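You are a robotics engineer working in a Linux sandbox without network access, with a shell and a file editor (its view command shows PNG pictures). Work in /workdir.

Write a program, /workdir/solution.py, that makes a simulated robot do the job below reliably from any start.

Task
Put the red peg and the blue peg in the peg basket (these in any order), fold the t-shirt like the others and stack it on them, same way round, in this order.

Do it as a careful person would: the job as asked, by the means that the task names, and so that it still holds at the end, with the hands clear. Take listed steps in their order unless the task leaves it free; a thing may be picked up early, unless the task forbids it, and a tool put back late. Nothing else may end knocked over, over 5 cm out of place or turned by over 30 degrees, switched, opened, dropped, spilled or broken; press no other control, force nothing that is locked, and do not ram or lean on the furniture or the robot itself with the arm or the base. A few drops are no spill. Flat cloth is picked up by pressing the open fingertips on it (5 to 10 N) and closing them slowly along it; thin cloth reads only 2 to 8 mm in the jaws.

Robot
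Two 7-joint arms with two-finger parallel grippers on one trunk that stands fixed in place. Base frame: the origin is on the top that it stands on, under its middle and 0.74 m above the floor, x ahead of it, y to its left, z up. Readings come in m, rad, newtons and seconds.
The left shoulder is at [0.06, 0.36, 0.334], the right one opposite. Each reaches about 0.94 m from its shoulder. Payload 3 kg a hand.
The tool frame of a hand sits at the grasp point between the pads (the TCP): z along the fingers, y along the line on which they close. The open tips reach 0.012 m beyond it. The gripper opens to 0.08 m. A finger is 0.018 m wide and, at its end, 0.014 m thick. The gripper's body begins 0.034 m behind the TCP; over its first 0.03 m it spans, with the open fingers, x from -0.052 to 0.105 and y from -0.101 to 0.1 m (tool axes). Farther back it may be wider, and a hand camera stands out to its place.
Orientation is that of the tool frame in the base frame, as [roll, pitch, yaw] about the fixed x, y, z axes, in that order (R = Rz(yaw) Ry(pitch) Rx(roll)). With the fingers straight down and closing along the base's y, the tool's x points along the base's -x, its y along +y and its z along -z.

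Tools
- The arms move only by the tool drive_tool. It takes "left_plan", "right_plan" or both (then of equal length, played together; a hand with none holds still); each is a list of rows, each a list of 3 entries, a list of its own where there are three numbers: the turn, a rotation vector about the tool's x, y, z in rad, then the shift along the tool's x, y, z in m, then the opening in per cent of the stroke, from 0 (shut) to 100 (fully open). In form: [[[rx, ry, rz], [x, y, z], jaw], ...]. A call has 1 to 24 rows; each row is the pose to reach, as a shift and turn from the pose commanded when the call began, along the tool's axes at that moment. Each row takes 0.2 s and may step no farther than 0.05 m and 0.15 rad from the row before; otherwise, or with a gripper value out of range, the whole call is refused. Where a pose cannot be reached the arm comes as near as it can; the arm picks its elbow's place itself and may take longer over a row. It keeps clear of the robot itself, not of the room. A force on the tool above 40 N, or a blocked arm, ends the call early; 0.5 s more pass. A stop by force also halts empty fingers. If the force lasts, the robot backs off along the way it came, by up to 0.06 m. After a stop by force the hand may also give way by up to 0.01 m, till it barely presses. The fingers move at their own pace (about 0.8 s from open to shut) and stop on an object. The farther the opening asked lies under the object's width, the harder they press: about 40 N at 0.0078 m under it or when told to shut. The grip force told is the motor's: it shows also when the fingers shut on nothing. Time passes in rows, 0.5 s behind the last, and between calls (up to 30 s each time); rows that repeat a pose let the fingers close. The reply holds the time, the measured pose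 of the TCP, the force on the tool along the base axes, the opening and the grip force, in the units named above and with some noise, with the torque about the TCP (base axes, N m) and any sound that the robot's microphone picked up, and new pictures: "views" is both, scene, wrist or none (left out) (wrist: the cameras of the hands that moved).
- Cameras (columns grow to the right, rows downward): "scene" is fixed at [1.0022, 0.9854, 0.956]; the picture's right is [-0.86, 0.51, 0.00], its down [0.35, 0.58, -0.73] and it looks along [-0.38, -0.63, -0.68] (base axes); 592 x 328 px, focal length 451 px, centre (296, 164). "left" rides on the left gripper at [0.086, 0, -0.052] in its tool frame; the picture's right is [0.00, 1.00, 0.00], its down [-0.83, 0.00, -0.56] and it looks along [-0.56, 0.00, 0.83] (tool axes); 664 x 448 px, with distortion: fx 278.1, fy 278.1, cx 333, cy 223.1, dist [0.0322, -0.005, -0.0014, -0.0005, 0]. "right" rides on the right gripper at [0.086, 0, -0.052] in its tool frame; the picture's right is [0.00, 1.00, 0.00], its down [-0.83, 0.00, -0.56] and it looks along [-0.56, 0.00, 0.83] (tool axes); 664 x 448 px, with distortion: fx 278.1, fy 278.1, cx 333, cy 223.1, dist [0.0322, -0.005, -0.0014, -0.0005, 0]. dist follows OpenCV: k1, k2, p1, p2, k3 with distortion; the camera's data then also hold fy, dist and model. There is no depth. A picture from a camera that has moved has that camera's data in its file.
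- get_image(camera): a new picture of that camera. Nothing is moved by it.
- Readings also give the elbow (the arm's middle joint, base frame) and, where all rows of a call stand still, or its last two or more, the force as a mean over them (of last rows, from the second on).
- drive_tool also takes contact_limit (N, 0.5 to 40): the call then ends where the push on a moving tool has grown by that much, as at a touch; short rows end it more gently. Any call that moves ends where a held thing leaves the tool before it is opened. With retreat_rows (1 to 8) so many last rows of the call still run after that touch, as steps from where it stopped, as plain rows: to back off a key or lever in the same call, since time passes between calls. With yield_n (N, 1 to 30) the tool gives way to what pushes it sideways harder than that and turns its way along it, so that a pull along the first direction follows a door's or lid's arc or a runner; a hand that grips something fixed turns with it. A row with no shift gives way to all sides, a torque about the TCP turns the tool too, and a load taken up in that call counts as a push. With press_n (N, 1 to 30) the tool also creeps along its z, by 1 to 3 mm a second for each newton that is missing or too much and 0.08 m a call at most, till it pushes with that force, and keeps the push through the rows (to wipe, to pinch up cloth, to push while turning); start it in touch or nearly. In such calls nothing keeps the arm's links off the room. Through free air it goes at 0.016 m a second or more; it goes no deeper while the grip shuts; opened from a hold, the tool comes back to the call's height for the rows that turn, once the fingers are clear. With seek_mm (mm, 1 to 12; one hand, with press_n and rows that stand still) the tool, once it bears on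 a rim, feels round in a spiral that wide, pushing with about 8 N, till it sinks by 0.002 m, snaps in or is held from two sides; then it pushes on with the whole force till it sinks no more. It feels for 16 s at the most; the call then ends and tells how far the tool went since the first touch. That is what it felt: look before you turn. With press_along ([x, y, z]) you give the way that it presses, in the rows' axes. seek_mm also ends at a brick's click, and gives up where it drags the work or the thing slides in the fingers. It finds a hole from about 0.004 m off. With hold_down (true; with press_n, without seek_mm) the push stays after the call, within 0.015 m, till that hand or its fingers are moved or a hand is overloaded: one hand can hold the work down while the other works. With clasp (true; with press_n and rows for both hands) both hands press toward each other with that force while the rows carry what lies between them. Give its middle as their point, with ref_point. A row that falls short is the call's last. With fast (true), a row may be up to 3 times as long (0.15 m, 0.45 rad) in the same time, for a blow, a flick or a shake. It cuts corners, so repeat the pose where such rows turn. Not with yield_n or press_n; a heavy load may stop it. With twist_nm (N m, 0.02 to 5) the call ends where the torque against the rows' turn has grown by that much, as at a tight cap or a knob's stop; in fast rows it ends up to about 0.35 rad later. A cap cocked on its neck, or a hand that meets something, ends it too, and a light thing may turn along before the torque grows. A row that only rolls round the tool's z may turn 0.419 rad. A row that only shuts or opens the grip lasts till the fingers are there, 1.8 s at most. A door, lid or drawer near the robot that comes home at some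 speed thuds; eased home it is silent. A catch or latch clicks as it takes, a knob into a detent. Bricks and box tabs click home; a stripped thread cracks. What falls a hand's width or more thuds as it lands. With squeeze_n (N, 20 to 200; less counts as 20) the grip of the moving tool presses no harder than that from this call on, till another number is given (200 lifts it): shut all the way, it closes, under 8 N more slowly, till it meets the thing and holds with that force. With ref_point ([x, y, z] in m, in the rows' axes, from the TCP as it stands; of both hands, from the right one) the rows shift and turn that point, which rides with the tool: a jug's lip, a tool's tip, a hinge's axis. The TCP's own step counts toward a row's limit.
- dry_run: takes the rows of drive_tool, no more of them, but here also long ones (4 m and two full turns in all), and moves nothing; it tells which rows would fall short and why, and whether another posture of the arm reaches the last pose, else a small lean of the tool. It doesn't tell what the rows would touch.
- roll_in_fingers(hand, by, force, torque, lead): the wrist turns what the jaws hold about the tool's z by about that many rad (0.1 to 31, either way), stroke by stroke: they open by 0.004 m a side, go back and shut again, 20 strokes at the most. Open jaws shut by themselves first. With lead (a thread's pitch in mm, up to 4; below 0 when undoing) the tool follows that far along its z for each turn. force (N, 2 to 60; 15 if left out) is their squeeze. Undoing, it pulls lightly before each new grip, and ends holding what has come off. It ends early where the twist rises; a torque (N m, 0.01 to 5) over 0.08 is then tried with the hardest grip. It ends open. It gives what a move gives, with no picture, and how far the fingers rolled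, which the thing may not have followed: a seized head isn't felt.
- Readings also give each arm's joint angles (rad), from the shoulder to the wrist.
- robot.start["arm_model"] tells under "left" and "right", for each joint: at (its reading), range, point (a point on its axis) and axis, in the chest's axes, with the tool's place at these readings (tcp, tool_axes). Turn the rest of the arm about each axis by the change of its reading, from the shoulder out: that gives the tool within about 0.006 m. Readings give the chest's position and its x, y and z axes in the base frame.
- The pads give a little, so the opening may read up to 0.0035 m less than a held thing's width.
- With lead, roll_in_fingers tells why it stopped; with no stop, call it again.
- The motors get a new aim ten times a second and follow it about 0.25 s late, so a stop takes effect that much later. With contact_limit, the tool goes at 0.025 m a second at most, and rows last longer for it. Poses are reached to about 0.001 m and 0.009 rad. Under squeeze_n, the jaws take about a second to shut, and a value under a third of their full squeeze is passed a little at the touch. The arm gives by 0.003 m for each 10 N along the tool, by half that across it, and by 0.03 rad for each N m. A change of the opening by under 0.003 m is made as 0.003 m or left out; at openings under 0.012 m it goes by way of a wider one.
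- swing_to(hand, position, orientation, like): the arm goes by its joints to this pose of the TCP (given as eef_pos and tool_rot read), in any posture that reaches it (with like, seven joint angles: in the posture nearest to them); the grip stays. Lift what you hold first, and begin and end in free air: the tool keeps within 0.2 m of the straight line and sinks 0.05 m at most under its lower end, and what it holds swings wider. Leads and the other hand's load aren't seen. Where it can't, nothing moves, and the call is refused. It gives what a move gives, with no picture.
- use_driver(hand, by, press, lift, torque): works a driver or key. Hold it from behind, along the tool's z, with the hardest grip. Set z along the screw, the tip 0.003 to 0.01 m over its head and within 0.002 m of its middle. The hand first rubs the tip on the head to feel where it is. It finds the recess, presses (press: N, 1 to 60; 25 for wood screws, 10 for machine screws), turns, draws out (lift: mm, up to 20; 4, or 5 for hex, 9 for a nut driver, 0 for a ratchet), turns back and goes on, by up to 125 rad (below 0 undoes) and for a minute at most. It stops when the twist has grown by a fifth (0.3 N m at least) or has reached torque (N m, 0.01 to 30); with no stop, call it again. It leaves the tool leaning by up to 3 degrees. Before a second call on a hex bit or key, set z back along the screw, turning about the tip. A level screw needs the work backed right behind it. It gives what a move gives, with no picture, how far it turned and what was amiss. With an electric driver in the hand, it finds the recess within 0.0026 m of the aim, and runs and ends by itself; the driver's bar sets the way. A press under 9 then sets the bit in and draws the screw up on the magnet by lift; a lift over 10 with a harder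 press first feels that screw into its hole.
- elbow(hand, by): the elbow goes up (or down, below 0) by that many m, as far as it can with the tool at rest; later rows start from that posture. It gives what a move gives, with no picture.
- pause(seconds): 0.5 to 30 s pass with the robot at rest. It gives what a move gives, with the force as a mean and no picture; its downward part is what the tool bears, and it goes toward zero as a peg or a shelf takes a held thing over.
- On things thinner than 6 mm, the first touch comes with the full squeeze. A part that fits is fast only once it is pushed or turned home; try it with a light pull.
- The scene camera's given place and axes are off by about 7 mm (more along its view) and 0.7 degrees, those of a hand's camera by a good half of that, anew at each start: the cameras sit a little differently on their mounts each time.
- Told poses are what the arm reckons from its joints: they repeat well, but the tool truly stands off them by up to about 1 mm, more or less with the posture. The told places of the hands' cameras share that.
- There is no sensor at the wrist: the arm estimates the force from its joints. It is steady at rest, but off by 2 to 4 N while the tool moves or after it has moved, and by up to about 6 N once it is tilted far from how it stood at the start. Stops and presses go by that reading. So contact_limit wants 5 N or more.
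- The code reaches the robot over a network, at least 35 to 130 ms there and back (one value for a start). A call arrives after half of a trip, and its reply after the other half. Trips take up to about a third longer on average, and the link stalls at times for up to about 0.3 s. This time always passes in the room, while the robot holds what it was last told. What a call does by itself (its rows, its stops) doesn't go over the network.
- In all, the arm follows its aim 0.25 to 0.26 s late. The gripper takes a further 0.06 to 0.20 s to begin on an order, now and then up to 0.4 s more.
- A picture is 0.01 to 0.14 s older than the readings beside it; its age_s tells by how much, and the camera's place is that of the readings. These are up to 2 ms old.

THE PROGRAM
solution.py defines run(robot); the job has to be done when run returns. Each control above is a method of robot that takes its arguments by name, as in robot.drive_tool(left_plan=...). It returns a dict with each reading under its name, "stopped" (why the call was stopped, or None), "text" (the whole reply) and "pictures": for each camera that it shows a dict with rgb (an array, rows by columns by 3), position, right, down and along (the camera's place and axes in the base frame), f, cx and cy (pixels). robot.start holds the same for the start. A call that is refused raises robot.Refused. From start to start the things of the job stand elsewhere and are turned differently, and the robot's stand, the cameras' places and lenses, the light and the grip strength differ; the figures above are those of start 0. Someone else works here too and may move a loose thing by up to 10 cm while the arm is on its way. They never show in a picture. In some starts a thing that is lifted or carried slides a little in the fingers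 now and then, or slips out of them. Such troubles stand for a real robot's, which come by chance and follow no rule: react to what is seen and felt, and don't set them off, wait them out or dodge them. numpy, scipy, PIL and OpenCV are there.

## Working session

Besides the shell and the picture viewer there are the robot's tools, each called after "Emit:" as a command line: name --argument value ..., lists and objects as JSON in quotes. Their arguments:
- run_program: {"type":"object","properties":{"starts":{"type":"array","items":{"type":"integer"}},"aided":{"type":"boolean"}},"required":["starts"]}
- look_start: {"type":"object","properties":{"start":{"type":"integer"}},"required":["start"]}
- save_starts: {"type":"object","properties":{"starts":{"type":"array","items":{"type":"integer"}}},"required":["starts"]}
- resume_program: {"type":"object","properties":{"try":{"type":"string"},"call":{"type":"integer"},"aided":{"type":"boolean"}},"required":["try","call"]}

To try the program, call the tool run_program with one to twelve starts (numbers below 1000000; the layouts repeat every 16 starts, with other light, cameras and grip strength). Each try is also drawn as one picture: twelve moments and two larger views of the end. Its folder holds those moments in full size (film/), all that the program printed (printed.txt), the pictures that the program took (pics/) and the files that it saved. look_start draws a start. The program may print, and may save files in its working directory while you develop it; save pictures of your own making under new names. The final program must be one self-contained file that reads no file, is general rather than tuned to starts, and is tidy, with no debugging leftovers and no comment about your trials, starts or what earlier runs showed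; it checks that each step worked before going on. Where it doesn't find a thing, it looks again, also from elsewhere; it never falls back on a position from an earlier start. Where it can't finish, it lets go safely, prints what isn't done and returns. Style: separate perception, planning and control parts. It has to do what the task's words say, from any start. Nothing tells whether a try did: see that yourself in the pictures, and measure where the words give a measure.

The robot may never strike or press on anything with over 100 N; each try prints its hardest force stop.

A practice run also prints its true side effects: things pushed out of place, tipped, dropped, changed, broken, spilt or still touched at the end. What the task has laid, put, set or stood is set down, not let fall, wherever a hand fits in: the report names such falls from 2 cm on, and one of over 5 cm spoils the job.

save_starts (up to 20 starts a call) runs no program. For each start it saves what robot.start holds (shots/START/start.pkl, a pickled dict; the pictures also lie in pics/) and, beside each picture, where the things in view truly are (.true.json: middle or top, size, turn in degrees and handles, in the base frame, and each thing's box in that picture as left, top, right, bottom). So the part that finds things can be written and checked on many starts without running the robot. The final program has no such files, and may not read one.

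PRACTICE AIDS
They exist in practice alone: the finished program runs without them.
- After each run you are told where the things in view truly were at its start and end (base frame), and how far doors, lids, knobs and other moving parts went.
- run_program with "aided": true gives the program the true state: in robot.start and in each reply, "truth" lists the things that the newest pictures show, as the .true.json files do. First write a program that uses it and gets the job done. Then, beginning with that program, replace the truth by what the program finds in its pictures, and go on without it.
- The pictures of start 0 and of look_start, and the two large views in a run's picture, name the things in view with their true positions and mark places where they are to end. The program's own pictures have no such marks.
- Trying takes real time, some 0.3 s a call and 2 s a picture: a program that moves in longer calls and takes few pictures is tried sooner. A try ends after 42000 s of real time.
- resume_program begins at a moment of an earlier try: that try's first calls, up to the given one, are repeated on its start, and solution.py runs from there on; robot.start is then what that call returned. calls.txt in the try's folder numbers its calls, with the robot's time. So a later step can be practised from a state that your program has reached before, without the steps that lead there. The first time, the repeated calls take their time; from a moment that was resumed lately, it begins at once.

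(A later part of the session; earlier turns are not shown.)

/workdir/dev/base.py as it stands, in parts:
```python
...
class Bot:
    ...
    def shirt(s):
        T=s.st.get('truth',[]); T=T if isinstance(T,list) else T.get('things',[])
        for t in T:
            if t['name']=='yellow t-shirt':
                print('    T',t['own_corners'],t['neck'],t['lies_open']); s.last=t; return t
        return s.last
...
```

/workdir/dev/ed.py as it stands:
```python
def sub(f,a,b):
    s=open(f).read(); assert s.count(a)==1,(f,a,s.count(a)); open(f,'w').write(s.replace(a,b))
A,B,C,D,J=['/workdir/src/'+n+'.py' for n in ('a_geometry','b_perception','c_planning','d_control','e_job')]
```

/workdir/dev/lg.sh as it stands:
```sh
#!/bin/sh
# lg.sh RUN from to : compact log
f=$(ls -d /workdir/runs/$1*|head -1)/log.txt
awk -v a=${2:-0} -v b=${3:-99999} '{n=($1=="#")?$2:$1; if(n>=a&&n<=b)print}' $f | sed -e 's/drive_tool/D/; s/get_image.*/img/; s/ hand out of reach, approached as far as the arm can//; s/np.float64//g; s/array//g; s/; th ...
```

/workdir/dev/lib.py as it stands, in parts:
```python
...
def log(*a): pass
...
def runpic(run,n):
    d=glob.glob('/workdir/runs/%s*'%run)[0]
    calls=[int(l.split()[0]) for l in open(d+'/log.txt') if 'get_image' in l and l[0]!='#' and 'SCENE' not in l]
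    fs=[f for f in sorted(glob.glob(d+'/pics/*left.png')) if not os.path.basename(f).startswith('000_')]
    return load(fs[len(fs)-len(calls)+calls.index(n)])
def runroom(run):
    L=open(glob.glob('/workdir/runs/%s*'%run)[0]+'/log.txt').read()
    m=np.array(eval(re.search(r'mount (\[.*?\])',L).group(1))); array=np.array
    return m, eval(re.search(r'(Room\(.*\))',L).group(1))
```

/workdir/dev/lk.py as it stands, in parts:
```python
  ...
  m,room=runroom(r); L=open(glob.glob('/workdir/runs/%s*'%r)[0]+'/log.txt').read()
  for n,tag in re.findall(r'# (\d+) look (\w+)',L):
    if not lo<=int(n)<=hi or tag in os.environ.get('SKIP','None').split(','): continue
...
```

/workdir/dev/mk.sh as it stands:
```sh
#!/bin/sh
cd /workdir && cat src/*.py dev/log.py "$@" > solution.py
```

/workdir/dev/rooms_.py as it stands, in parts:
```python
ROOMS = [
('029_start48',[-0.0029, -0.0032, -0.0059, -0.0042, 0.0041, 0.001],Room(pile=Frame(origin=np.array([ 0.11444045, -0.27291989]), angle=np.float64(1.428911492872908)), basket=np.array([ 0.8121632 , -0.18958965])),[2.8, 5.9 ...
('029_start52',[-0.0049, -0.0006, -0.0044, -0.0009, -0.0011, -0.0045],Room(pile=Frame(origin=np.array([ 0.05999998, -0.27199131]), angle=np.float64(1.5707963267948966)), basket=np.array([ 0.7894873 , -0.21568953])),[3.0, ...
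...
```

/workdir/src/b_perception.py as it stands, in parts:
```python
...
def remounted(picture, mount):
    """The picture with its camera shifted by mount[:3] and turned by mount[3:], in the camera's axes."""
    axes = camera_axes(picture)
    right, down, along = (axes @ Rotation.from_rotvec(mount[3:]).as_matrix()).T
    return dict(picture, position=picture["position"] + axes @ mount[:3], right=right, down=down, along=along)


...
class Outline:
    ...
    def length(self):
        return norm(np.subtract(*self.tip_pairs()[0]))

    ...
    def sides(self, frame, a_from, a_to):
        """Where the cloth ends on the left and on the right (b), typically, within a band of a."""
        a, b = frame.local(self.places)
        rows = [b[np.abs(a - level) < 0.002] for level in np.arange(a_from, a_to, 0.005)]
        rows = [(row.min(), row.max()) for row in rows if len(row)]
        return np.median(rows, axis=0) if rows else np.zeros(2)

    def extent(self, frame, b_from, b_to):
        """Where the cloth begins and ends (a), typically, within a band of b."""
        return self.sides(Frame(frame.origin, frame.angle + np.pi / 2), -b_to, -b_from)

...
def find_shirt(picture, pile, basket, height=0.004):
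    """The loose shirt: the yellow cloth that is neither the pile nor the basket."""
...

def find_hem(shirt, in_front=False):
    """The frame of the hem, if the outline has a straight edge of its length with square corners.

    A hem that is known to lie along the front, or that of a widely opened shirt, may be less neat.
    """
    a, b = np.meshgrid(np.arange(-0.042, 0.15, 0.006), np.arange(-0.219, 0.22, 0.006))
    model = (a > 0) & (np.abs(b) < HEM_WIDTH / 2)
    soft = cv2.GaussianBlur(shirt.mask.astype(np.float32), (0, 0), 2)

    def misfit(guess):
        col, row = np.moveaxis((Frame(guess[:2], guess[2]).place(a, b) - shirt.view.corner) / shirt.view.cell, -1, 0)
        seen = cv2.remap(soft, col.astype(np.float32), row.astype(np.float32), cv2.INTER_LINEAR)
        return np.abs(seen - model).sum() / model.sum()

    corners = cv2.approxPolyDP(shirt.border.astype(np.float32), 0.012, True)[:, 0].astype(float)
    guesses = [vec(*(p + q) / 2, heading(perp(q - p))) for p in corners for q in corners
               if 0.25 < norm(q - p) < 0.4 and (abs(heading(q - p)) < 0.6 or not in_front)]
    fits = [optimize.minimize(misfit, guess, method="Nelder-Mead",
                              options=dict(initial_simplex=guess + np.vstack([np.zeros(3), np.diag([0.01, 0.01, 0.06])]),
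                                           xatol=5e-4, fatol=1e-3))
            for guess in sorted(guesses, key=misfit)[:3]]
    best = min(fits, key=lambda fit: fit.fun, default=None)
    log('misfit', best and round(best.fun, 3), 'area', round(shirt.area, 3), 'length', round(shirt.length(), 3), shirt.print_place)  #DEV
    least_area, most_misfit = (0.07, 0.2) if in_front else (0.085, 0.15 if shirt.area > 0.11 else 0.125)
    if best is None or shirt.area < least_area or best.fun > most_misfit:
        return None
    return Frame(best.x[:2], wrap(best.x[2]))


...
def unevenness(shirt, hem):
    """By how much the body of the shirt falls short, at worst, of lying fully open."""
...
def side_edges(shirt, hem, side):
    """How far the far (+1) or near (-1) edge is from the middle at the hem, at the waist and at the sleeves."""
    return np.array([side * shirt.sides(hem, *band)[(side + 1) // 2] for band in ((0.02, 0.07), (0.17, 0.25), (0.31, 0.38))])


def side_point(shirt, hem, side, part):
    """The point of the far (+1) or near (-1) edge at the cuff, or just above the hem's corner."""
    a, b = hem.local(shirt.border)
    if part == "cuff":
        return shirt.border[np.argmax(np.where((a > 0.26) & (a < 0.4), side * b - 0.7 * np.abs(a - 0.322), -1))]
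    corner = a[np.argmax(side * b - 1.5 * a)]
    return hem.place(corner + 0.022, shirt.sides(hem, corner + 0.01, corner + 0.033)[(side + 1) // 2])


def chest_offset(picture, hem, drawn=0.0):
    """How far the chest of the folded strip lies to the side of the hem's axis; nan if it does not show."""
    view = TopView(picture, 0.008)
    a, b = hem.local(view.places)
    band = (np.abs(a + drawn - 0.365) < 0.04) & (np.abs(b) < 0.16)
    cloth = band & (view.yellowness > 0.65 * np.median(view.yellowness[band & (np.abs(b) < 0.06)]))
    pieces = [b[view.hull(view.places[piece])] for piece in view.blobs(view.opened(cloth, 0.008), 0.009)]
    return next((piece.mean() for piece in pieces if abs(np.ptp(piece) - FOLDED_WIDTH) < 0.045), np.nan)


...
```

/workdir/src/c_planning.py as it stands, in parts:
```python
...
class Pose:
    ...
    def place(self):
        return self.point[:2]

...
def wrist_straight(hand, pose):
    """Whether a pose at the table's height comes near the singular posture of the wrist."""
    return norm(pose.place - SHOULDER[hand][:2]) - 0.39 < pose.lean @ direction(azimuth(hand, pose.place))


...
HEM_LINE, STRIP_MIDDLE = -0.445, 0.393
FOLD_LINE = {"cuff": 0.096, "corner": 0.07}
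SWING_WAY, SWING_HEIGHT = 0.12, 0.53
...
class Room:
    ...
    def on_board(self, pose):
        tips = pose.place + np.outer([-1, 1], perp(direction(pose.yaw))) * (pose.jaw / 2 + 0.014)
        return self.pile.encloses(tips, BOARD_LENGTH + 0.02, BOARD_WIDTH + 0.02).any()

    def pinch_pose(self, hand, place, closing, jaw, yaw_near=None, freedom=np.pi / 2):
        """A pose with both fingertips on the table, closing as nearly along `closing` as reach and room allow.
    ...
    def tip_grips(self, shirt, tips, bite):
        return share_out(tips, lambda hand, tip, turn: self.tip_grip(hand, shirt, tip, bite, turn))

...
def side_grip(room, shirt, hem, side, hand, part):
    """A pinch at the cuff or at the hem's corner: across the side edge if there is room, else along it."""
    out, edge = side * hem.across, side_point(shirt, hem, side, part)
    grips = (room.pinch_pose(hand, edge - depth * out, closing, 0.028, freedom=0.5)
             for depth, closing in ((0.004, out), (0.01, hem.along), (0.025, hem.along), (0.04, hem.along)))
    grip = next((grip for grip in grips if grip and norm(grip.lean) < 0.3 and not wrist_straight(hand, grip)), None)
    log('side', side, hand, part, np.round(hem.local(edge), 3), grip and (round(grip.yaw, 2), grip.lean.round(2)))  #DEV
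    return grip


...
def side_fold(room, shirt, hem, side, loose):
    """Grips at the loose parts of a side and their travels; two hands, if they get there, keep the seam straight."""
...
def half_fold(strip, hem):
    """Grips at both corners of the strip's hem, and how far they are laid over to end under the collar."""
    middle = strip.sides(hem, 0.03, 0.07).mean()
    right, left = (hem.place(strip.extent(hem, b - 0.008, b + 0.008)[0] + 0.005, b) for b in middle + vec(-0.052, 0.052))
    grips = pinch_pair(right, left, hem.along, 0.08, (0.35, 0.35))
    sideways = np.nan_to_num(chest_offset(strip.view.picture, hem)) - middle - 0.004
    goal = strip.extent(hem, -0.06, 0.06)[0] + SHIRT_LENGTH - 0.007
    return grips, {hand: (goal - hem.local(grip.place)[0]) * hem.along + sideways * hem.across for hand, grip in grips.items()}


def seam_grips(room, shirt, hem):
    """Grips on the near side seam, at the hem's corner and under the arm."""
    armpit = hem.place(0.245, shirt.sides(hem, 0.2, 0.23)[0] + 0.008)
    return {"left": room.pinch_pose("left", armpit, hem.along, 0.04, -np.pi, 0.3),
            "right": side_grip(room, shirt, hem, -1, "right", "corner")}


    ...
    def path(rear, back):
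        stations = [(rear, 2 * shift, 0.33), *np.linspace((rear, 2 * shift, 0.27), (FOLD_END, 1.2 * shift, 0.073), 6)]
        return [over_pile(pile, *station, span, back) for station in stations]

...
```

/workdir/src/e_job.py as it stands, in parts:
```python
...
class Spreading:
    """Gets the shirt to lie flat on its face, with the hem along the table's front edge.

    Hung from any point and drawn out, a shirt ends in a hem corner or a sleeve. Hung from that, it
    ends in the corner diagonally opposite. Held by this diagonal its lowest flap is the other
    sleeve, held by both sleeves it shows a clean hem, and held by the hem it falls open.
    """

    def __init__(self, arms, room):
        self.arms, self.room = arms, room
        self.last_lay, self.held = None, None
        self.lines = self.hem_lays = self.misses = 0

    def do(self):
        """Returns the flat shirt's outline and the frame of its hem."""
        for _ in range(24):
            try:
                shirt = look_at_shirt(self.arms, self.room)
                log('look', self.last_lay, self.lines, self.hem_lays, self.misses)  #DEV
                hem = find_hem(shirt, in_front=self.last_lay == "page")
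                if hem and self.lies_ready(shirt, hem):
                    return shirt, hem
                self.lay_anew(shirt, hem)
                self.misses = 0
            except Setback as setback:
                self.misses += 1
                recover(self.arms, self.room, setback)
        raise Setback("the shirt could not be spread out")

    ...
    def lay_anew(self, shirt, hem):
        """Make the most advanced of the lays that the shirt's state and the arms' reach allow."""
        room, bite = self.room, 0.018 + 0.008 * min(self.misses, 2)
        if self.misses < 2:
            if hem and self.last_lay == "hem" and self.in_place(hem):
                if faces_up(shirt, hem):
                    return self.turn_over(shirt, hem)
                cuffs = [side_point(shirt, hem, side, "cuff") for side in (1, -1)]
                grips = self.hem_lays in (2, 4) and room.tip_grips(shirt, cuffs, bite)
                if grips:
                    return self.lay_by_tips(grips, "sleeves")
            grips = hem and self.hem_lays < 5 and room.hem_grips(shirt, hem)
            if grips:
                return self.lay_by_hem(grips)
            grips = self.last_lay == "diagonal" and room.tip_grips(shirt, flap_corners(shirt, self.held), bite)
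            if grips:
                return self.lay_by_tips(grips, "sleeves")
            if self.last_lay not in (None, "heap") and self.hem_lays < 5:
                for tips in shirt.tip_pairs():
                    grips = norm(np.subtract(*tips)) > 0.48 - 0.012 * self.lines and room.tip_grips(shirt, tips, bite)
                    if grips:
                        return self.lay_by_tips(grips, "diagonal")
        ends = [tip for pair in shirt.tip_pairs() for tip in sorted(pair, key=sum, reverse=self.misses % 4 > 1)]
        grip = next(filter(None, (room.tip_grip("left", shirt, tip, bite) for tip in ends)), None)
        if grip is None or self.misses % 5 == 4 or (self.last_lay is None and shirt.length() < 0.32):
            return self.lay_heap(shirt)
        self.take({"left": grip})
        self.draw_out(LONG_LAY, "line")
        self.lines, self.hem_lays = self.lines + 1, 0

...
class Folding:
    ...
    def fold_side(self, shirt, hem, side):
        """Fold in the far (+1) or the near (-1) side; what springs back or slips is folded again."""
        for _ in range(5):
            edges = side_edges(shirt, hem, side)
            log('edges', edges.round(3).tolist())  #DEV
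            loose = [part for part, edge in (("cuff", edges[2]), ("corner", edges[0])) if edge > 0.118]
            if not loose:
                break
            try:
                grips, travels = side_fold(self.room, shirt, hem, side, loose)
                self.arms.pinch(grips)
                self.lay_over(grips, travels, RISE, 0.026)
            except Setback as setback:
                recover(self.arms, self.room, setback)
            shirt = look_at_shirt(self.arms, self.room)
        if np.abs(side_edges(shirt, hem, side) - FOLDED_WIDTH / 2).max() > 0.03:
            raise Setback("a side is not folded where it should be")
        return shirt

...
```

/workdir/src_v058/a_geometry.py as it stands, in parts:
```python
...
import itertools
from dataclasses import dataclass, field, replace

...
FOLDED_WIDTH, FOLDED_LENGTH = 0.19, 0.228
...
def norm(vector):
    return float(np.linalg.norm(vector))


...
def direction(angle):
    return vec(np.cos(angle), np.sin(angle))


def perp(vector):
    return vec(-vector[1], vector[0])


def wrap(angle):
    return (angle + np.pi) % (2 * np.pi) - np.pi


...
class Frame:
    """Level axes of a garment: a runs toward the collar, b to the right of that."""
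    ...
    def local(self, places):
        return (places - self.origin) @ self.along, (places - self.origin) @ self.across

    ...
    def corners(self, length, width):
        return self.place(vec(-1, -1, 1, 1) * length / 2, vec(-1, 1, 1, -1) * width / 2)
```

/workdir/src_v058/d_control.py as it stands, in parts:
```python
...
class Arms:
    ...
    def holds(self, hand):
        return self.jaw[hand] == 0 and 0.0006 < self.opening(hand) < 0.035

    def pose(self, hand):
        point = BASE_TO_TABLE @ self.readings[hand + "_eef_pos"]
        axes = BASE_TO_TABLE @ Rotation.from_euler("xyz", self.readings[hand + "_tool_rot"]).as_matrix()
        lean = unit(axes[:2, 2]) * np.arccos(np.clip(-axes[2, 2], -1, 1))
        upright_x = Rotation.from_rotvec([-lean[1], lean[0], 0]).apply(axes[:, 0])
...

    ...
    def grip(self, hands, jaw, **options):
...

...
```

View /workdir/view/a.png

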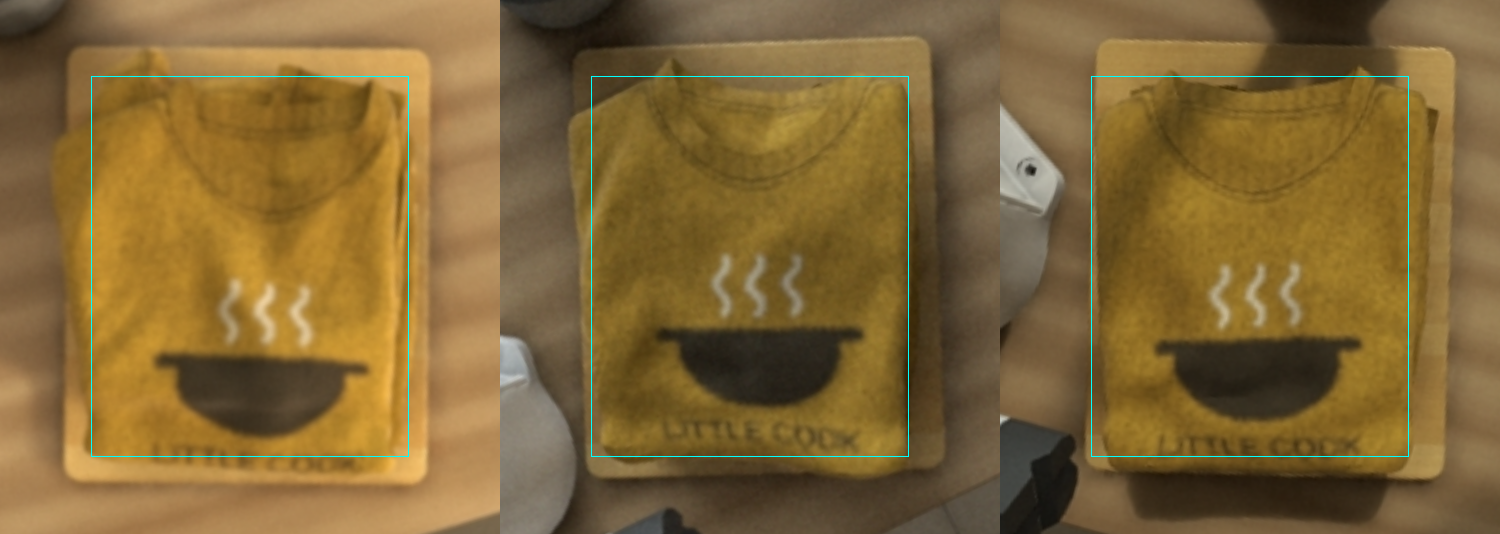

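View /workdir/runs/059_start99/film.png

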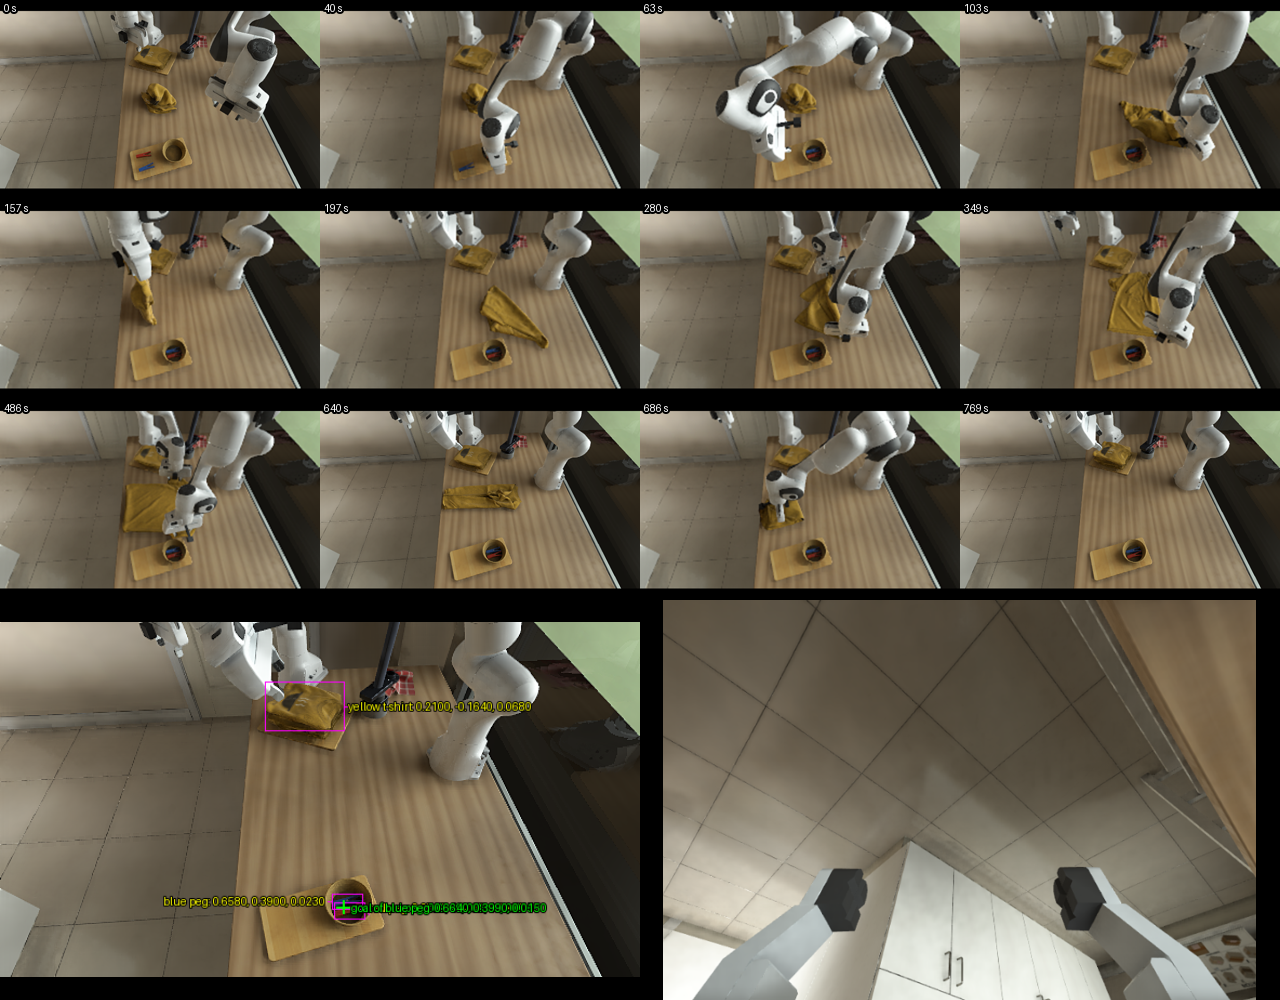

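```bash
cd /workdir; cat > /tmp/h4.py <<'E'
exec(open('/workdir/dev/lib.py').read())
for r,ns in (('059_start93',(278,290)),('059_start99',(263,275)),('059_start95',(207,218)),('058_start90',(19,30)),('055_start90',(19,30))):
    m,room=runroom(r)
    L=open(glob.glob('/workdir/runs/%s*'%r)[0]+'/log.txt').read(); array=np.array
    hem=eval(re.search(r'slid (Frame\(.*\))',L).group(1))
    for n in ns:
        s=find_shirt(remounted(runpic(r,n),m),room.pile,room.basket)
        print(r,n,s.extent(hem,-0.06,0.06).round(3),[s.sides(hem,a-0.008,a+0.008).round(3).tolist() for a in (0.05,0.2,0.3,0.36,0.40,0.43)])
E
python3 /tmp/h4.py; sh dev/lg.sh 059_start93 290 305 250; sh dev/lg.sh 059_start95 218 233 250 | grep -v "^#" | cut -c1-60
```

```text
059_start93 278 [-0.002  0.466] [[-0.081, 0.171], [-0.086, 0.172], [-0.083, 0.182], [-0.08, 0.206], [-0.08, 0.211], [-0.08, 0.157]]
059_start93 290 [-0.007  0.457] [[-0.067, 0.085], [-0.078, 0.091], [-0.074, 0.096], [-0.07, 0.104], [-0.07, 0.12], [-0.068, 0.11]]
059_start99 263 [-0.006  0.456] [[-0.065, 0.177], [-0.078, 0.178], [-0.082, 0.215], [-0.081, 0.215], [-0.081, 0.196], [-0.079, 0.152]]
059_start99 275 [-0.008  0.453] [[-0.066, 0.083], [-0.08, 0.09], [-0.082, 0.094], [-0.081, 0.098], [-0.079, 0.112], [-0.075, 0.096]]
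059_start95 207 [-0.01  0.46] [[-0.079, 0.172], [-0.084, 0.172], [-0.086, 0.184], [-0.087, 0.205], [-0.088, 0.202], [-0.091, 0.139]]
059_start95 218 [-0.014  0.455] [[-0.068, 0.088], [-0.074, 0.095], [-0.076, 0.102], [-0.079, 0.107], [-0.079, 0.108], [-0.082, 0.093]]
058_start90 19 [-0.011  0.458] [[-0.086, 0.174], [-0.091, 0.173], [-0.094, 0.222], [-0.092, 0.219], [-0.091, 0.201], [-0.091, 0.149]]
058_start90 30 [-0.012  0.455] [[-0.077, 0.082], [-0.083, 0.095], [-0.084, 0.098], [-0.083, 0.101], [-0.079, 0.105], [-0.079, 0.105]]
055_start90 19 [-0.011  0.456] [[-0.084, 0.172], [-0.091, 0.173], [-0.094, 0.222], [-0.095, 0.219], [-0.092, 0.198], [-0.091, 0.142]]
055_start90 30 [-0.015  0.454] [[-0.074, 0.082], [-0.083, 0.095], [-0.086, 0.099], [-0.085, 0.101], [-0.082, 0.102], [-0.081, 0.105]]
290 img
# 290 edges [0.087, 0.093, 0.103]
291 img
292 D t=638.0 l:[0.452,-0.469,0.046] y-3.10 o40.0 F[-1,-1,-2] q[0.2,1.0,0.4,1.4,-0.1,1.0,-1.8] r:[0.349,-0.472,0.046] y0.05 o40.0 F[0,1,2] q[0.1,0.6,0.4,2.2,0.3,0.1,-0.7]
293 D t=639.1 l:[0.452,-0.467,0.028] y-3.09 o40.0 F[-1,0,-2] q[0.2,1.0,0.4,1.4,-0.1,1.0,-1.8] r:[0.349,-0.472,0.028] y0.05 o40.0 F[0,1,2] q[0.1,0.7,0.4,2.2,0.3,0.0,-0.7]
294 D t=639.9 l:[0.453,-0.467,0.023] y-3.09 o40.0 F[0,-1,-2] q[0.2,1.0,0.4,1.4,-0.1,1.0,-1.8] r:[0.349,-0.471,0.023] y0.05 o40.0 F[1,1,2] q[0.1,0.7,0.4,2.2,0.3,0.0,-0.7]
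295 D t=641.4 l:[0.452,-0.468,0.019] y-3.09 o40.0 F[0,-1,-2] q[0.2,1.0,0.4,1.4,-0.1,1.0,-1.8] r:[0.349,-0.471,0.02] y0.05 o40.0 F[1,1,1] q[0.1,0.7,0.4,2.2,0.3,0.0,-0.7]
296 D t=642.1 l:[0.452,-0.467,0.017] y-3.09 o40.0 F[0,-2,1] q[0.2,1.0,0.4,1.4,-0.1,1.0,-1.8] r:[0.349,-0.472,0.017] y0.05 o40.0 F[1,1,6] q[0.1,0.7,0.4,2.2,0.3,-0.0,-0.7]
297 D t=643.4 l:[0.452,-0.467,0.018] y-3.09 o3.8 F[-1,-1,2] q[0.2,1.1,0.4,1.3,-0.1,1.0,-1.8] r:[0.35,-0.472,0.018] y0.05 o3.8 F[2,2,7] q[0.1,0.7,0.4,2.2,0.3,-0.0,-0.7]
298 D t=645.7 l:[0.453,-0.587,0.022] y-3.10 o3.8 F[-2,-2,-2] q[0.3,1.3,0.5,1.0,-0.1,0.8,-1.9] r:[0.348,-0.592,0.021] y0.05 o3.4 F[1,3,0] q[0.0,0.7,0.3,2.0,0.2,0.1,-0.8]
299 img
# 299 swing 0.023 -0.0
300 D t=650.3 l:[0.454,-0.135,0.036] y-3.09 o3.8 F[0,-1,0] q[-0.3,0.3,0.5,2.6,0.4,0.4,-2.4] r:[0.353,-0.137,0.036] y0.05 o3.4 F[0,2,2] q[1.2,0.6,-0.2,2.2,-0.5,-0.0,0.7]
301 D t=651.2 l:[0.454,-0.135,0.036] y-3.09 o15.8 F[0,-1,0] q[-0.3,0.3,0.5,2.6,0.4,0.4,-2.4] r:[0.353,-0.137,0.036] y0.05 o15.5 F[1,1,1] q[1.2,0.6,-0.1,2.2,-0.5,-0.0,0.7]
302 D t=654.9 l:[0.506,-0.252,0.14] y-3.09 o15.8 F[0,-2,0] q[-0.3,0.3,0.6,2.3,0.2,0.8,-2.2] r:[0.076,-0.584,0.277] y-0.67 o79.7 F[-1,2,0] q[0.3,-0.4,-0.3,2.6,-0.1,0.9,-0.1]
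303 D t=659.2 l:[0.459,-0.312,0.459] y-1.57 o79.6 F[0,-1,-2] q[0.3,0.4,0.4,1.1,-0.3,2.2,-0.2] r:[0.03,-0.66,0.3] y-0.78 o79.7 F[0,2,0] q[0.2,-0.3,-0.4,2.5,-0.1,1.0,-0.1]
304 swing_to t=660.3 l:[0.46,-0.312,0.458] y-1.57 o79.6 F[1,-2,-2] q[0.4,0.4,0.2,1.1,-0.2,2.2,-0.2] r:[0.03,-0.66,0.3] y-0.78 o79.7 F[1,1,1] q[0.2,-0.3,-0.4,2.5,-0.1,1.0,-0.1]
305 img
# 305 bundle
# 305 size 0.252 0.199 0.182 -0.05
218 img
219 img
220 D t=485.9 l:[0.459,-0.455,0.045] y-3.14 o40.0 F[-1,2,1] 
221 D t=487.1 l:[0.461,-0.456,0.028] y-3.14 o40.0 F[0,1,2] q
222 D t=487.9 l:[0.46,-0.456,0.022] y-3.15 o40.0 F[0,1,1] q[
223 D t=488.9 l:[0.46,-0.456,0.019] y-3.14 o40.0 F[0,2,2] q[
224 D t=489.7 l:[0.46,-0.457,0.017] y-3.14 o40.0 F[-1,2,3] q
225 D t=490.9 l:[0.46,-0.457,0.018] y-3.14 o3.2 F[-3,2,7] q[
226 D t=492.5 l:[0.462,-0.576,0.021] y-3.14 o3.2 F[-1,2,0] q
227 img
228 D t=497.0 l:[0.461,-0.121,0.036] y-3.15 o3.2 F[0,1,1] q[
229 D t=502.7 l:[0.461,-0.121,0.036] y-3.15 o16.2 F[0,1,1] q
230 D t=506.7 l:[0.522,-0.245,0.14] y-3.15 o16.2 F[-1,1,1] q
231 D t=510.7 l:[0.46,-0.312,0.459] y-1.57 o80.0 F[1,0,1] q[
232 swing_to t=512.5 l:[0.46,-0.312,0.459] y-1.57 o80.0 F[1,
233 img
```

```bash
cd /workdir; cp -r src src_v059; cat > /tmp/e1.py <<'E'
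exec(open('dev/ed.py').read())
sub(D,"0.0006 < self.opening","0.0012 < self.opening")
sub(J,"for _ in range(24):","for _ in range(40):")
sub(J,"grips = self.hem_lays in (2, 4) and room.tip_grips(shirt, cuffs, bite)","grips = self.hem_lays < 5 and room.tip_grips(shirt, cuffs, bite)")
sub(B,'''            for guess in sorted(guesses, key=misfit)[:3]]
    best = min(fits, key=lambda fit: fit.fun, default=None)
    log('misfit', best and round(best.fun, 3), 'area', round(shirt.area, 3), 'length', round(shirt.length(), 3), shirt.print_place)  #DEV
    least_area, most_misfit = (0.07, 0.2) if in_front else (0.085, 0.15 if shirt.area > 0.11 else 0.125)
    if best is None or shirt.area < least_area or best.fun > most_misfit:
        return None
    return Frame(best.x[:2], wrap(best.x[2]))
''','''            for guess in sorted(guesses, key=cost)[:3]]
    least_area, most_misfit = (0.07, 0.2) if in_front else (0.085, 0.15 if shirt.area > 0.11 else 0.125)
    best = min((fit.x for fit in fits if fit.fun < most_misfit and shirt.area > least_area), key=cost, default=None)
    log('misfit', [round(fit.fun, 3) for fit in fits], 'area', round(shirt.area, 3), 'length', round(shirt.length(), 3), shirt.print_place)  #DEV
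    return None if best is None else Frame(best[:2], wrap(best[2]))
''')
sub(B,'''        return np.abs(seen - model).sum() / model.sum()
''','''        return np.abs(seen - model).sum() / model.sum()

    def cost(guess):
        return misfit(guess) + 0.04 * abs(wrap(guess[2] - np.pi / 2))
''')
sub(B,'''with square corners.

    A hem''','''with square corners.

    Of two such edges the one that faces the front is taken.
    A hem''')
sub(C,'''    """Grips on the near side seam, at the hem's corner and under the arm."""
    armpit = hem.place(0.245, shirt.sides(hem, 0.2, 0.23)[0] + 0.008)
    return {"left": room.pinch_pose("left", armpit, hem.along, 0.04, -np.pi, 0.3),
''','''    """Grips on the near side seam, at the hem's corner and under the arm, clear of the pile's board."""
    seam = shirt.sides(hem, 0.2, 0.23)[0]
    armpits = (room.pinch_pose("left", hem.place(0.245, seam + depth), hem.along, 0.04, -np.pi, 0.3)
               for depth in np.arange(0.008, 0.07, 0.01))
    return {"left": next((grip for grip in armpits if grip and not room.on_board(grip)), None),
''')
sub(C,'''        tips = pose.place + np.outer([-1, 1], perp(direction(pose.yaw))) * (pose.jaw / 2 + 0.014)
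''','''        tips = Frame(pose.place, pose.yaw).place(*np.meshgrid([-0.009, 0.009], np.linspace(-1, 1, 7) * (pose.jaw / 2 + 0.014)))
''')
sub(C,"if grip and norm(grip.lean) < 0.3 and not wrist_straight(hand, grip)), None)","if grip and norm(grip.lean) < 0.3\n                 and not wrist_straight(hand, grip) and not room.on_board(grip)), None)")
sub(C,'FOLD_LINE = {"cuff": 0.096, "corner": 0.07}','FOLD_LINE = {"cuff": 0.099, "corner": 0.072}')
sub(C,'''    if part == "cuff":
        return hem.place(a - 0.011 + 0.007 * side, side''','''    if part == "shoulder":
        return -0.05 * out - 0.015 * hem.along
    if part == "cuff":
        return hem.place(a - 0.016, side''')
sub(C,"SHIRT_LENGTH - 0.007","SHIRT_LENGTH - 0.015")
sub(B,'''at the cuff, or just above the hem's corner."""
    a, b = hem.local(shirt.border)
''','''at the shoulder, at the cuff, or just above the hem's corner."""
    a, b = hem.local(shirt.border)
    if part == "shoulder":
        return shirt.border[np.argmax(np.where(a > 0.36, side * b, -1))]
''')
sub(B,"side * b - 0.7 * np.abs(a - 0.322), -1)","side * b - 6 * (a - 0.325) ** 2, -1)")
sub(B,'''def chest_offset(''','''def loose_parts(shirt, hem, side):
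    """The parts of the far (+1) or near (-1) side that are not folded in yet."""
    corner, waist, sleeve = side_edges(shirt, hem, side)
    shoulder = side * hem.local(side_point(shirt, hem, side, "shoulder"))[1]
    log('edges', np.round([corner, waist, sleeve, shoulder], 3).tolist())  #DEV
    loose = [part for part, edge in (("cuff", sleeve), ("corner", corner)) if edge > 0.125]
    return loose or ["shoulder"] * bool(shoulder > max(waist, FOLDED_WIDTH / 2) + 0.016)


def chest_offset(''')
sub(J,'''            edges = side_edges(shirt, hem, side)
            log('edges', edges.round(3).tolist())  #DEV
            loose = [part for part, edge in (("cuff", edges[2]), ("corner", edges[0])) if edge > 0.118]
''','''            loose = loose_parts(shirt, hem, side)
''')
E
python3 /tmp/e1.py; cat > /tmp/h5.py <<'E'
exec(open('/workdir/dev/lib.py').read())
old={'log':log}; exec(''.join(open(f).read() for f in sorted(glob.glob('/workdir/src_v059/[abc]_*.py'))).replace('from dataclasses','__name__="__main__"\nfrom dataclasses'),old)
def g(p): return p and (p.place.round(3).tolist(),round(p.yaw,2),p.lean.round(2).tolist())
for d in sorted(glob.glob('/workdir/runs/0[45][579]_start*')):
    r=os.path.basename(d)
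    if not os.path.exists(d+'/log.txt'): continue
    L=open(d+'/log.txt').read()
    if 'mount' not in L: continue
    m,room=runroom(r)
    for n,tag in re.findall(r'# (\d+) look (\w+)',L):
        if tag not in ('sleeves','hem','diagonal') or r[:3]=='045': continue
        s=find_shirt(remounted(runpic(r,int(n)),m),room.pile,room.basket)
        h,h0=find_hem(s),old['find_hem'](s)
        if (h is None)!=(h0 is None) or (h and abs(h.angle-h0.angle)>0.05): print(r,n,tag,h0 and round(h0.angle,2),h and round(h.angle,2))
        if h and tag=='hem' and unevenness(s,h)<0.02:
            print('   ',r,n,g(seam_grips(room,s,h)['left']),{k:g(v) for k,v in side_fold(room,s,h,-1,['cuff','corner'])[0].items()})
for r,ns in (('059_start93',(278,290)),('059_start99',(263,275)),('059_start95',(207,218))):
    m,room=runroom(r); L=open(glob.glob('/workdir/runs/%s*'%r)[0]+'/log.txt').read(); array=np.array
    hem=eval(re.search(r'slid (Frame\(.*\))',L).group(1))
    for n in ns:
        s=find_shirt(remounted(runpic(r,n),m),room.pile,room.basket); lo=loose_parts(s,hem,1)
        print(r,n,lo,lo and {k:(np.round(hem.local(v.place),3),g(v)) for k,v in side_fold(room,s,hem,1,lo)[0].items()})
E
python3 /tmp/h5.py 2>&1 | sed 's/np.float64//g'
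```

```text
047_start82 116 hem -0.1 1.5
    047_start82 131 ([0.298, -0.212], (-3.13), [0.0, -0.0]) {'left': ([0.259, -0.138], (-3.25), [-0.19, 0.08]), 'right': ([0.29, -0.426], (1.59), [-0.0, 0.0])}
    047_start87 80 ([0.321, -0.206], (-3.23), [-0.0, 0.0]) {'right': ([0.265, -0.074], (1.48), [0.0, 0.0])}
047_start87 107 hem 0.2 1.69
    047_start90 57 ([0.274, -0.203], (-3.14), [0.0, -0.0]) {'left': ([0.238, -0.106], (-1.57), [-0.0, 0.25]), 'right': ([0.278, -0.422], (1.57), [-0.0, 0.0])}
    047_start90 71 ([0.278, -0.201], (-3.14), [-0.0, 0.0]) {'left': ([0.23, -0.124], (-1.57), [0.0, 0.2]), 'right': ([0.278, -0.422], (1.57), [0.0, 0.0])}
    047_start90 83 ([0.278, -0.203], (-3.14), [0.0, -0.0]) {'left': ([0.23, -0.124], (-1.57), [-0.0, 0.2]), 'right': ([0.278, -0.424], (1.58), [-0.0, 0.0])}
    047_start90 96 ([0.282, -0.201], (-3.13), [0.0, -0.0]) {'left': ([0.246, -0.112], (-1.56), [-0.0, 0.25]), 'right': ([0.28, -0.424], (1.58), [-0.0, 0.0])}
    059_start91 182 ([0.302, -0.215], (-3.18), [-0.15, 0.01]) {'left': ([0.282, -0.12], (-2.85), [0.19, 0.06]), 'right': ([0.304, -0.428], (1.61), [-0.0, 0.0])}
    059_start91 194 ([0.299, -0.217], (-3.26), [-0.15, 0.02]) {'left': ([0.272, -0.119], (-2.73), [0.14, 0.06]), 'right': ([0.3, -0.426], (1.61), [-0.0, 0.0])}
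059_start93 132 sleeves -0.01 1.5
    059_start93 196 ([0.321, -0.209], (-3.17), [-0.0, 0.0]) {'left': ([0.282, -0.126], (-1.72), [-0.11, 0.07]), 'right': ([0.3, -0.424], (1.54), [0.0, 0.0])}
    059_start93 221 ([0.309, -0.202], (-3.11), [0.0, -0.0]) {'left': ([0.283, -0.125], (-2.61), [0.13, 0.08]), 'right': ([0.314, -0.418], (1.6), [-0.0, 0.0])}
    059_start93 234 ([0.311, -0.208], (-3.12), [0.0, -0.0]) {'left': ([0.287, -0.135], (-3.12), [-0.2, 0.06]), 'right': ([0.312, -0.425], (1.6), [-0.0, 0.0])}
    059_start93 259 ([0.296, -0.224], (-3.12), [0.0, -0.0]) {'left': ([0.29, -0.135], (-3.12), [-0.2, 0.06]), 'right': ([0.3, -0.442], (1.59), [-0.0, 0.0])}
    059_start95 124 ([0.278, -0.203], (-3.13), [0.0, -0.0]) {'left': ([0.25, -0.116], (-1.56), [-0.0, 0.25]), 'right': ([0.284, -0.418], (1.58), [-0.0, 0.0])}
    059_start95 150 ([0.296, -0.199], (-3.14), [0.0, -0.0]) {'left': ([0.241, -0.096], (-1.57), [-0.0, 0.25]), 'right': ([0.296, -0.416], (1.57), [-0.0, 0.0])}
    059_start95 163 ([0.286, -0.201], (-3.14), [-0.0, 0.0]) {'left': ([0.242, -0.132], (-1.57), [0.0, 0.2]), 'right': ([0.286, -0.419], (1.57), [0.0, 0.0])}
    059_start95 188 ([0.288, -0.2], (-3.16), [-0.0, 0.0]) {'left': ([0.246, -0.114], (-1.59), [0.0, 0.25]), 'right': ([0.284, -0.414], (1.56), [0.0, 0.0])}
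    059_start99 194 ([0.303, -0.206], (-3.17), [-0.0, 0.0]) {'left': ([0.246, -0.11], (-1.6), [0.01, 0.25]), 'right': ([0.282, -0.424], (1.54), [0.0, 0.0])}
    059_start99 207 ([0.296, -0.202], (-3.16), [-0.0, 0.0]) {'left': ([0.246, -0.132], (-1.71), [0.03, 0.2]), 'right': ([0.284, -0.426], (1.56), [0.0, 0.0])}
    059_start99 233 ([0.278, -0.207], (-3.13), [0.0, -0.0]) {'left': ([0.23, -0.128], (-1.81), [0.05, 0.19]), 'right': ([0.284, -0.425], (1.59), [-0.0, 0.0])}
059_start93 278 ['cuff', 'corner'] {'left': (array([0.35 , 0.199]), ([0.587, -0.116], (-1.56), [-0.0, 0.05])), 'right': (array([0.028, 0.169]), ([0.56, -0.438], (1.58), [0.0, -0.05]))}
059_start93 290 ['shoulder'] {'left': (array([0.41, 0.12]), ([0.508, -0.056], (-1.56), [-0.0, 0.2]))}
059_start99 263 ['cuff', 'corner'] {'left': (array([0.326, 0.219]), ([0.604, -0.126], (-1.58), [0.12, 0.05])), 'right': (array([0.023, 0.171]), ([0.554, -0.428], (1.56), [0.0, 0.0]))}
059_start99 275 ['shoulder'] {'left': (array([0.405, 0.108]), ([0.493, -0.046], (-1.58), [0.0, 0.2]))}
059_start95 207 ['cuff', 'corner'] {'left': (array([0.351, 0.199]), ([0.59, -0.092], (-1.55), [-0.0, 0.05])), 'right': (array([0.021, 0.169]), ([0.566, -0.422], (1.59), [0.06, 0.0]))}
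059_start95 218 [] []
```

```bash
cd /workdir; cat > /tmp/e2.py <<'E'
exec(open('dev/ed.py').read())
sub(C,'''    grips = (room.pinch_pose(hand, edge - depth * out, closing, 0.028, freedom=0.5)
             for depth, closing in ((0.004, out), (0.01, hem.along), (0.025, hem.along), (0.04, hem.along)))
''','''    ways = [(0.004, out), (0.01, hem.along), (0.025, hem.along), (0.04, hem.along)]
    grips = (room.pinch_pose(hand, edge - (depth + drop / 3) * out - drop * hem.along, closing, 0.028, freedom=0.5)
             for depth, closing in ways for drop in ((0, 0.015, 0.03) if part == "cuff" else (0,)))
''')
E
python3 /tmp/e2.py; python3 /tmp/h5.py 2>&1 | sed 's/np.float64//g' | grep "start87\|start9[13]" | cut -c1-200; sh dev/mk.sh
```

```text
    047_start87 80 ([0.321, -0.206], (-3.23), [-0.0, 0.0]) {'left': ([0.272, -0.105], (-1.66), [0.02, 0.25]), 'right': ([0.28, -0.42], (1.48), [0.0, 0.0])}
047_start87 107 hem 0.2 1.69
    059_start91 182 ([0.302, -0.215], (-3.18), [-0.15, 0.01]) {'left': ([0.282, -0.12], (-2.85), [0.19, 0.06]), 'right': ([0.304, -0.428], (1.61), [-0.0, 0.0])}
    059_start91 194 ([0.299, -0.217], (-3.26), [-0.15, 0.02]) {'left': ([0.272, -0.119], (-2.73), [0.14, 0.06]), 'right': ([0.3, -0.426], (1.61), [-0.0, 0.0])}
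059_start93 132 sleeves -0.01 1.5
    059_start93 196 ([0.321, -0.209], (-3.17), [-0.0, 0.0]) {'left': ([0.282, -0.126], (-1.72), [-0.11, 0.07]), 'right': ([0.3, -0.424], (1.54), [0.0, 0.0])}
    059_start93 221 ([0.309, -0.202], (-3.11), [0.0, -0.0]) {'left': ([0.283, -0.125], (-2.61), [0.13, 0.08]), 'right': ([0.314, -0.418], (1.6), [-0.0, 0.0])}
    059_start93 234 ([0.311, -0.208], (-3.12), [0.0, -0.0]) {'left': ([0.283, -0.166], (-3.24), [-0.2, 0.02]), 'right': ([0.312, -0.425], (1.6), [-0.0, 0.0])}
    059_start93 259 ([0.296, -0.224], (-3.12), [0.0, -0.0]) {'left': ([0.286, -0.165], (-3.12), [-0.15, 0.06]), 'right': ([0.3, -0.442], (1.59), [-0.0, 0.0])}
059_start93 278 ['cuff', 'corner'] {'left': (array([0.35 , 0.199]), ([0.587, -0.116], (-1.56), [-0.0, 0.05])), 'right': (array([0.028, 0.169]), ([0.56, -0.438], (1.58), [0.0, -0.05]))}
059_start93 290 ['shoulder'] {'left': (array([0.41, 0.12]), ([0.508, -0.056], (-1.56), [-0.0, 0.2]))}
```

```bash
cd /workdir; cat > /tmp/e2.py <<'E'
exec(open('dev/ed.py').read())
sub(C,'''for depth, closing in ways for drop in ((0, 0.015, 0.03) if part == "cuff" else (0,)))''','''for drop in ((0, 0.015, 0.03) if part == "cuff" else (0,)) for depth, closing in ways)''')
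E
python3 /tmp/e2.py; python3 /tmp/h5.py 2>&1 | sed 's/np.float64//g' | grep "start87 80\|start93 2" | cut -c1-200; sh dev/mk.sh
```

```text
    047_start87 80 ([0.321, -0.206], (-3.23), [-0.0, 0.0]) {'left': ([0.272, -0.105], (-1.66), [0.02, 0.25]), 'right': ([0.28, -0.42], (1.48), [0.0, 0.0])}
    059_start93 221 ([0.309, -0.202], (-3.11), [0.0, -0.0]) {'left': ([0.283, -0.125], (-2.61), [0.13, 0.08]), 'right': ([0.314, -0.418], (1.6), [-0.0, 0.0])}
    059_start93 234 ([0.311, -0.208], (-3.12), [0.0, -0.0]) {'left': ([0.287, -0.135], (-3.12), [-0.2, 0.06]), 'right': ([0.312, -0.425], (1.6), [-0.0, 0.0])}
    059_start93 259 ([0.296, -0.224], (-3.12), [0.0, -0.0]) {'left': ([0.29, -0.135], (-3.12), [-0.2, 0.06]), 'right': ([0.3, -0.442], (1.59), [-0.0, 0.0])}
059_start93 278 ['cuff', 'corner'] {'left': (array([0.35 , 0.199]), ([0.587, -0.116], (-1.56), [-0.0, 0.05])), 'right': (array([0.028, 0.169]), ([0.56, -0.438], (1.58), [0.0, -0.05]))}
059_start93 290 ['shoulder'] {'left': (array([0.41, 0.12]), ([0.508, -0.056], (-1.56), [-0.0, 0.2]))}
```

Emit:
run_program --starts '[107,97,94,103]'

```text
start 107: the program ran to its end; ended at 482 s after 226 calls; force stops 0; side effects: none; picture: runs/060_start107/film.png
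truly, at the start (base frame, m): red peg middle [0.762, 0.329, 0.018], turned 55.0 degrees; peg basket top [0.654, 0.427, 0.015], turned -120.0 degrees; blue peg middle [0.793, 0.381, 0.018], turned 64.0 degrees; yellow t-shirt middle [0.473, 0.121, 0.035], its own corners (two of the hem, then the upper outer ends) [[0.419, 0.181, 0.002], [0.486, 0.141, 0.001], [0.415, 0.04, 0.001], [0.482, 0.215, 0.003]], the middle of its top edge [0.5, 0.019, 0.002], 17% lying open; folded yellow t-shirt middle [0.275, -0.106, 0.041], turned 24.0 degrees; folded yellow t-shirt middle [0.266, -0.101, 0.02], turned 22.0 degrees; shirt board middle [0.27, -0.103, 0.005], turned 23.0 degrees; peg basket middle [0.654, 0.427, 0.033], turned -120.0 degrees
truly, at the end (base frame, m): red peg middle [0.657, 0.439, 0.023], turned 57.0 degrees; peg basket top [0.652, 0.43, 0.015], turned -121.0 degrees; blue peg middle [0.647, 0.422, 0.023], turned 59.0 degrees; yellow t-shirt middle [0.269, -0.123, 0.068], its own corners (two of the hem, then the upper outer ends) [[0.202, -0.017, 0.062], [0.249, -0.015, 0.06], [0.3, -0.102, 0.064], [0.26, -0.124, 0.068]], the middle of its top edge [0.207, -0.019, 0.07], 24% lying open

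start 97: the program ran to its end; ended at 552 s after 251 calls; force stops 0; side effects: none; picture: runs/060_start97/film.png
truly, at the start (base frame, m): red peg middle [0.77, 0.308, 0.018], turned 51.0 degrees; peg basket top [0.67, 0.414, 0.015], turned -125.0 degrees; blue peg middle [0.804, 0.357, 0.018], turned 60.0 degrees; yellow t-shirt middle [0.473, 0.121, 0.035], its own corners (two of the hem, then the upper outer ends) [[0.419, 0.181, 0.002], [0.486, 0.141, 0.001], [0.415, 0.04, 0.001], [0.482, 0.216, 0.003]], the middle of its top edge [0.5, 0.019, 0.002], 17% lying open; peg basket middle [0.67, 0.414, 0.033], turned -125.0 degrees; peg board middle [0.726, 0.375, 0.005], turned 55.0 degrees
truly, at the end (base frame, m): red peg middle [0.679, 0.422, 0.023], turned 55.0 degrees; peg basket top [0.671, 0.414, 0.015], turned -124.0 degrees; blue peg middle [0.664, 0.403, 0.023], turned 52.0 degrees; yellow t-shirt middle [0.279, -0.126, 0.065], its own corners (two of the hem, then the upper outer ends) [[0.123, -0.117, 0.061], [0.194, -0.03, 0.078], [0.328, -0.109, 0.061], [0.271, -0.12, 0.07]], the middle of its top edge [0.196, -0.056, 0.075], 28% lying open
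truly, parts that move: second window handle turns from 0 (shut) to 90 (open) degrees: 0 at the start, 0 to 0 on the way, 0 at the end
setback: the left hand holds nothing
setback: the left hand holds nothing

start 94: the program ran to its end; ended at 572 s after 267 calls; force stops 1, the hardest at 67 N; side effects: none; picture: runs/060_start94/film.png
truly, at the start (base frame, m): red peg middle [0.799, 0.308, 0.018], turned 50.0 degrees; peg basket top [0.701, 0.416, 0.015], turned -126.0 degrees; blue peg middle [0.834, 0.357, 0.018], turned 59.0 degrees; yellow t-shirt middle [0.473, 0.121, 0.035], its own corners (two of the hem, then the upper outer ends) [[0.419, 0.181, 0.002], [0.486, 0.141, 0.001], [0.415, 0.04, 0.001], [0.482, 0.216, 0.003]], the middle of its top edge [0.5, 0.019, 0.002], 17% lying open; folded yellow t-shirt middle [0.264, -0.117, 0.041], turned 60.0 degrees; folded yellow t-shirt middle [0.248, -0.119, 0.02], turned 57.0 degrees; shirt board middle [0.258, -0.117, 0.005], turned 59.0 degrees; peg basket middle [0.701, 0.416, 0.033], turned -126.0 degrees
truly, at the end (base frame, m): red peg middle [0.708, 0.424, 0.023], turned 52.0 degrees; peg basket top [0.7, 0.416, 0.015], turned -126.0 degrees; blue peg middle [0.694, 0.406, 0.023], turned 50.0 degrees; yellow t-shirt middle [0.271, -0.121, 0.066], its own corners (two of the hem, then the upper outer ends) [[0.149, -0.08, 0.062], [0.179, -0.038, 0.063], [0.304, -0.066, 0.068], [0.218, -0.091, 0.066]], the middle of its top edge [0.173, -0.06, 0.064], 26% lying open

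start 103: the program ran to its end; ended at 493 s after 237 calls; force stops 1, the hardest at 47 N; side effects: none; picture: runs/060_start103/film.png
truly, at the start (base frame, m): red peg middle [0.778, 0.276, 0.018], turned 49.0 degrees; peg basket top [0.681, 0.386, 0.015], turned -127.0 degrees; blue peg middle [0.814, 0.325, 0.018], turned 58.0 degrees; yellow t-shirt middle [0.446, 0.119, 0.035], its own corners (two of the hem, then the upper outer ends) [[0.5, 0.059, 0.002], [0.434, 0.1, 0.001], [0.504, 0.201, 0.001], [0.438, 0.025, 0.003]], the middle of its top edge [0.419, 0.221, 0.002], 17% lying open; peg basket middle [0.681, 0.386, 0.033], turned -127.0 degrees; peg board middle [0.735, 0.345, 0.005], turned 53.0 degrees
truly, at the end (base frame, m): red peg middle [0.689, 0.395, 0.023], turned 52.0 degrees; peg basket top [0.68, 0.386, 0.015], turned -128.0 degrees; blue peg middle [0.673, 0.376, 0.023], turned 48.0 degrees; yellow t-shirt middle [0.227, -0.142, 0.066], its own corners (two of the hem, then the upper outer ends) [[0.128, -0.041, 0.058], [0.234, -0.011, 0.056], [0.304, -0.109, 0.061], [0.19, -0.132, 0.065]], the middle of its top edge [0.179, -0.037, 0.058], 27% lying open
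setback: the left hand holds nothing
setback: the left hand holds nothing
```

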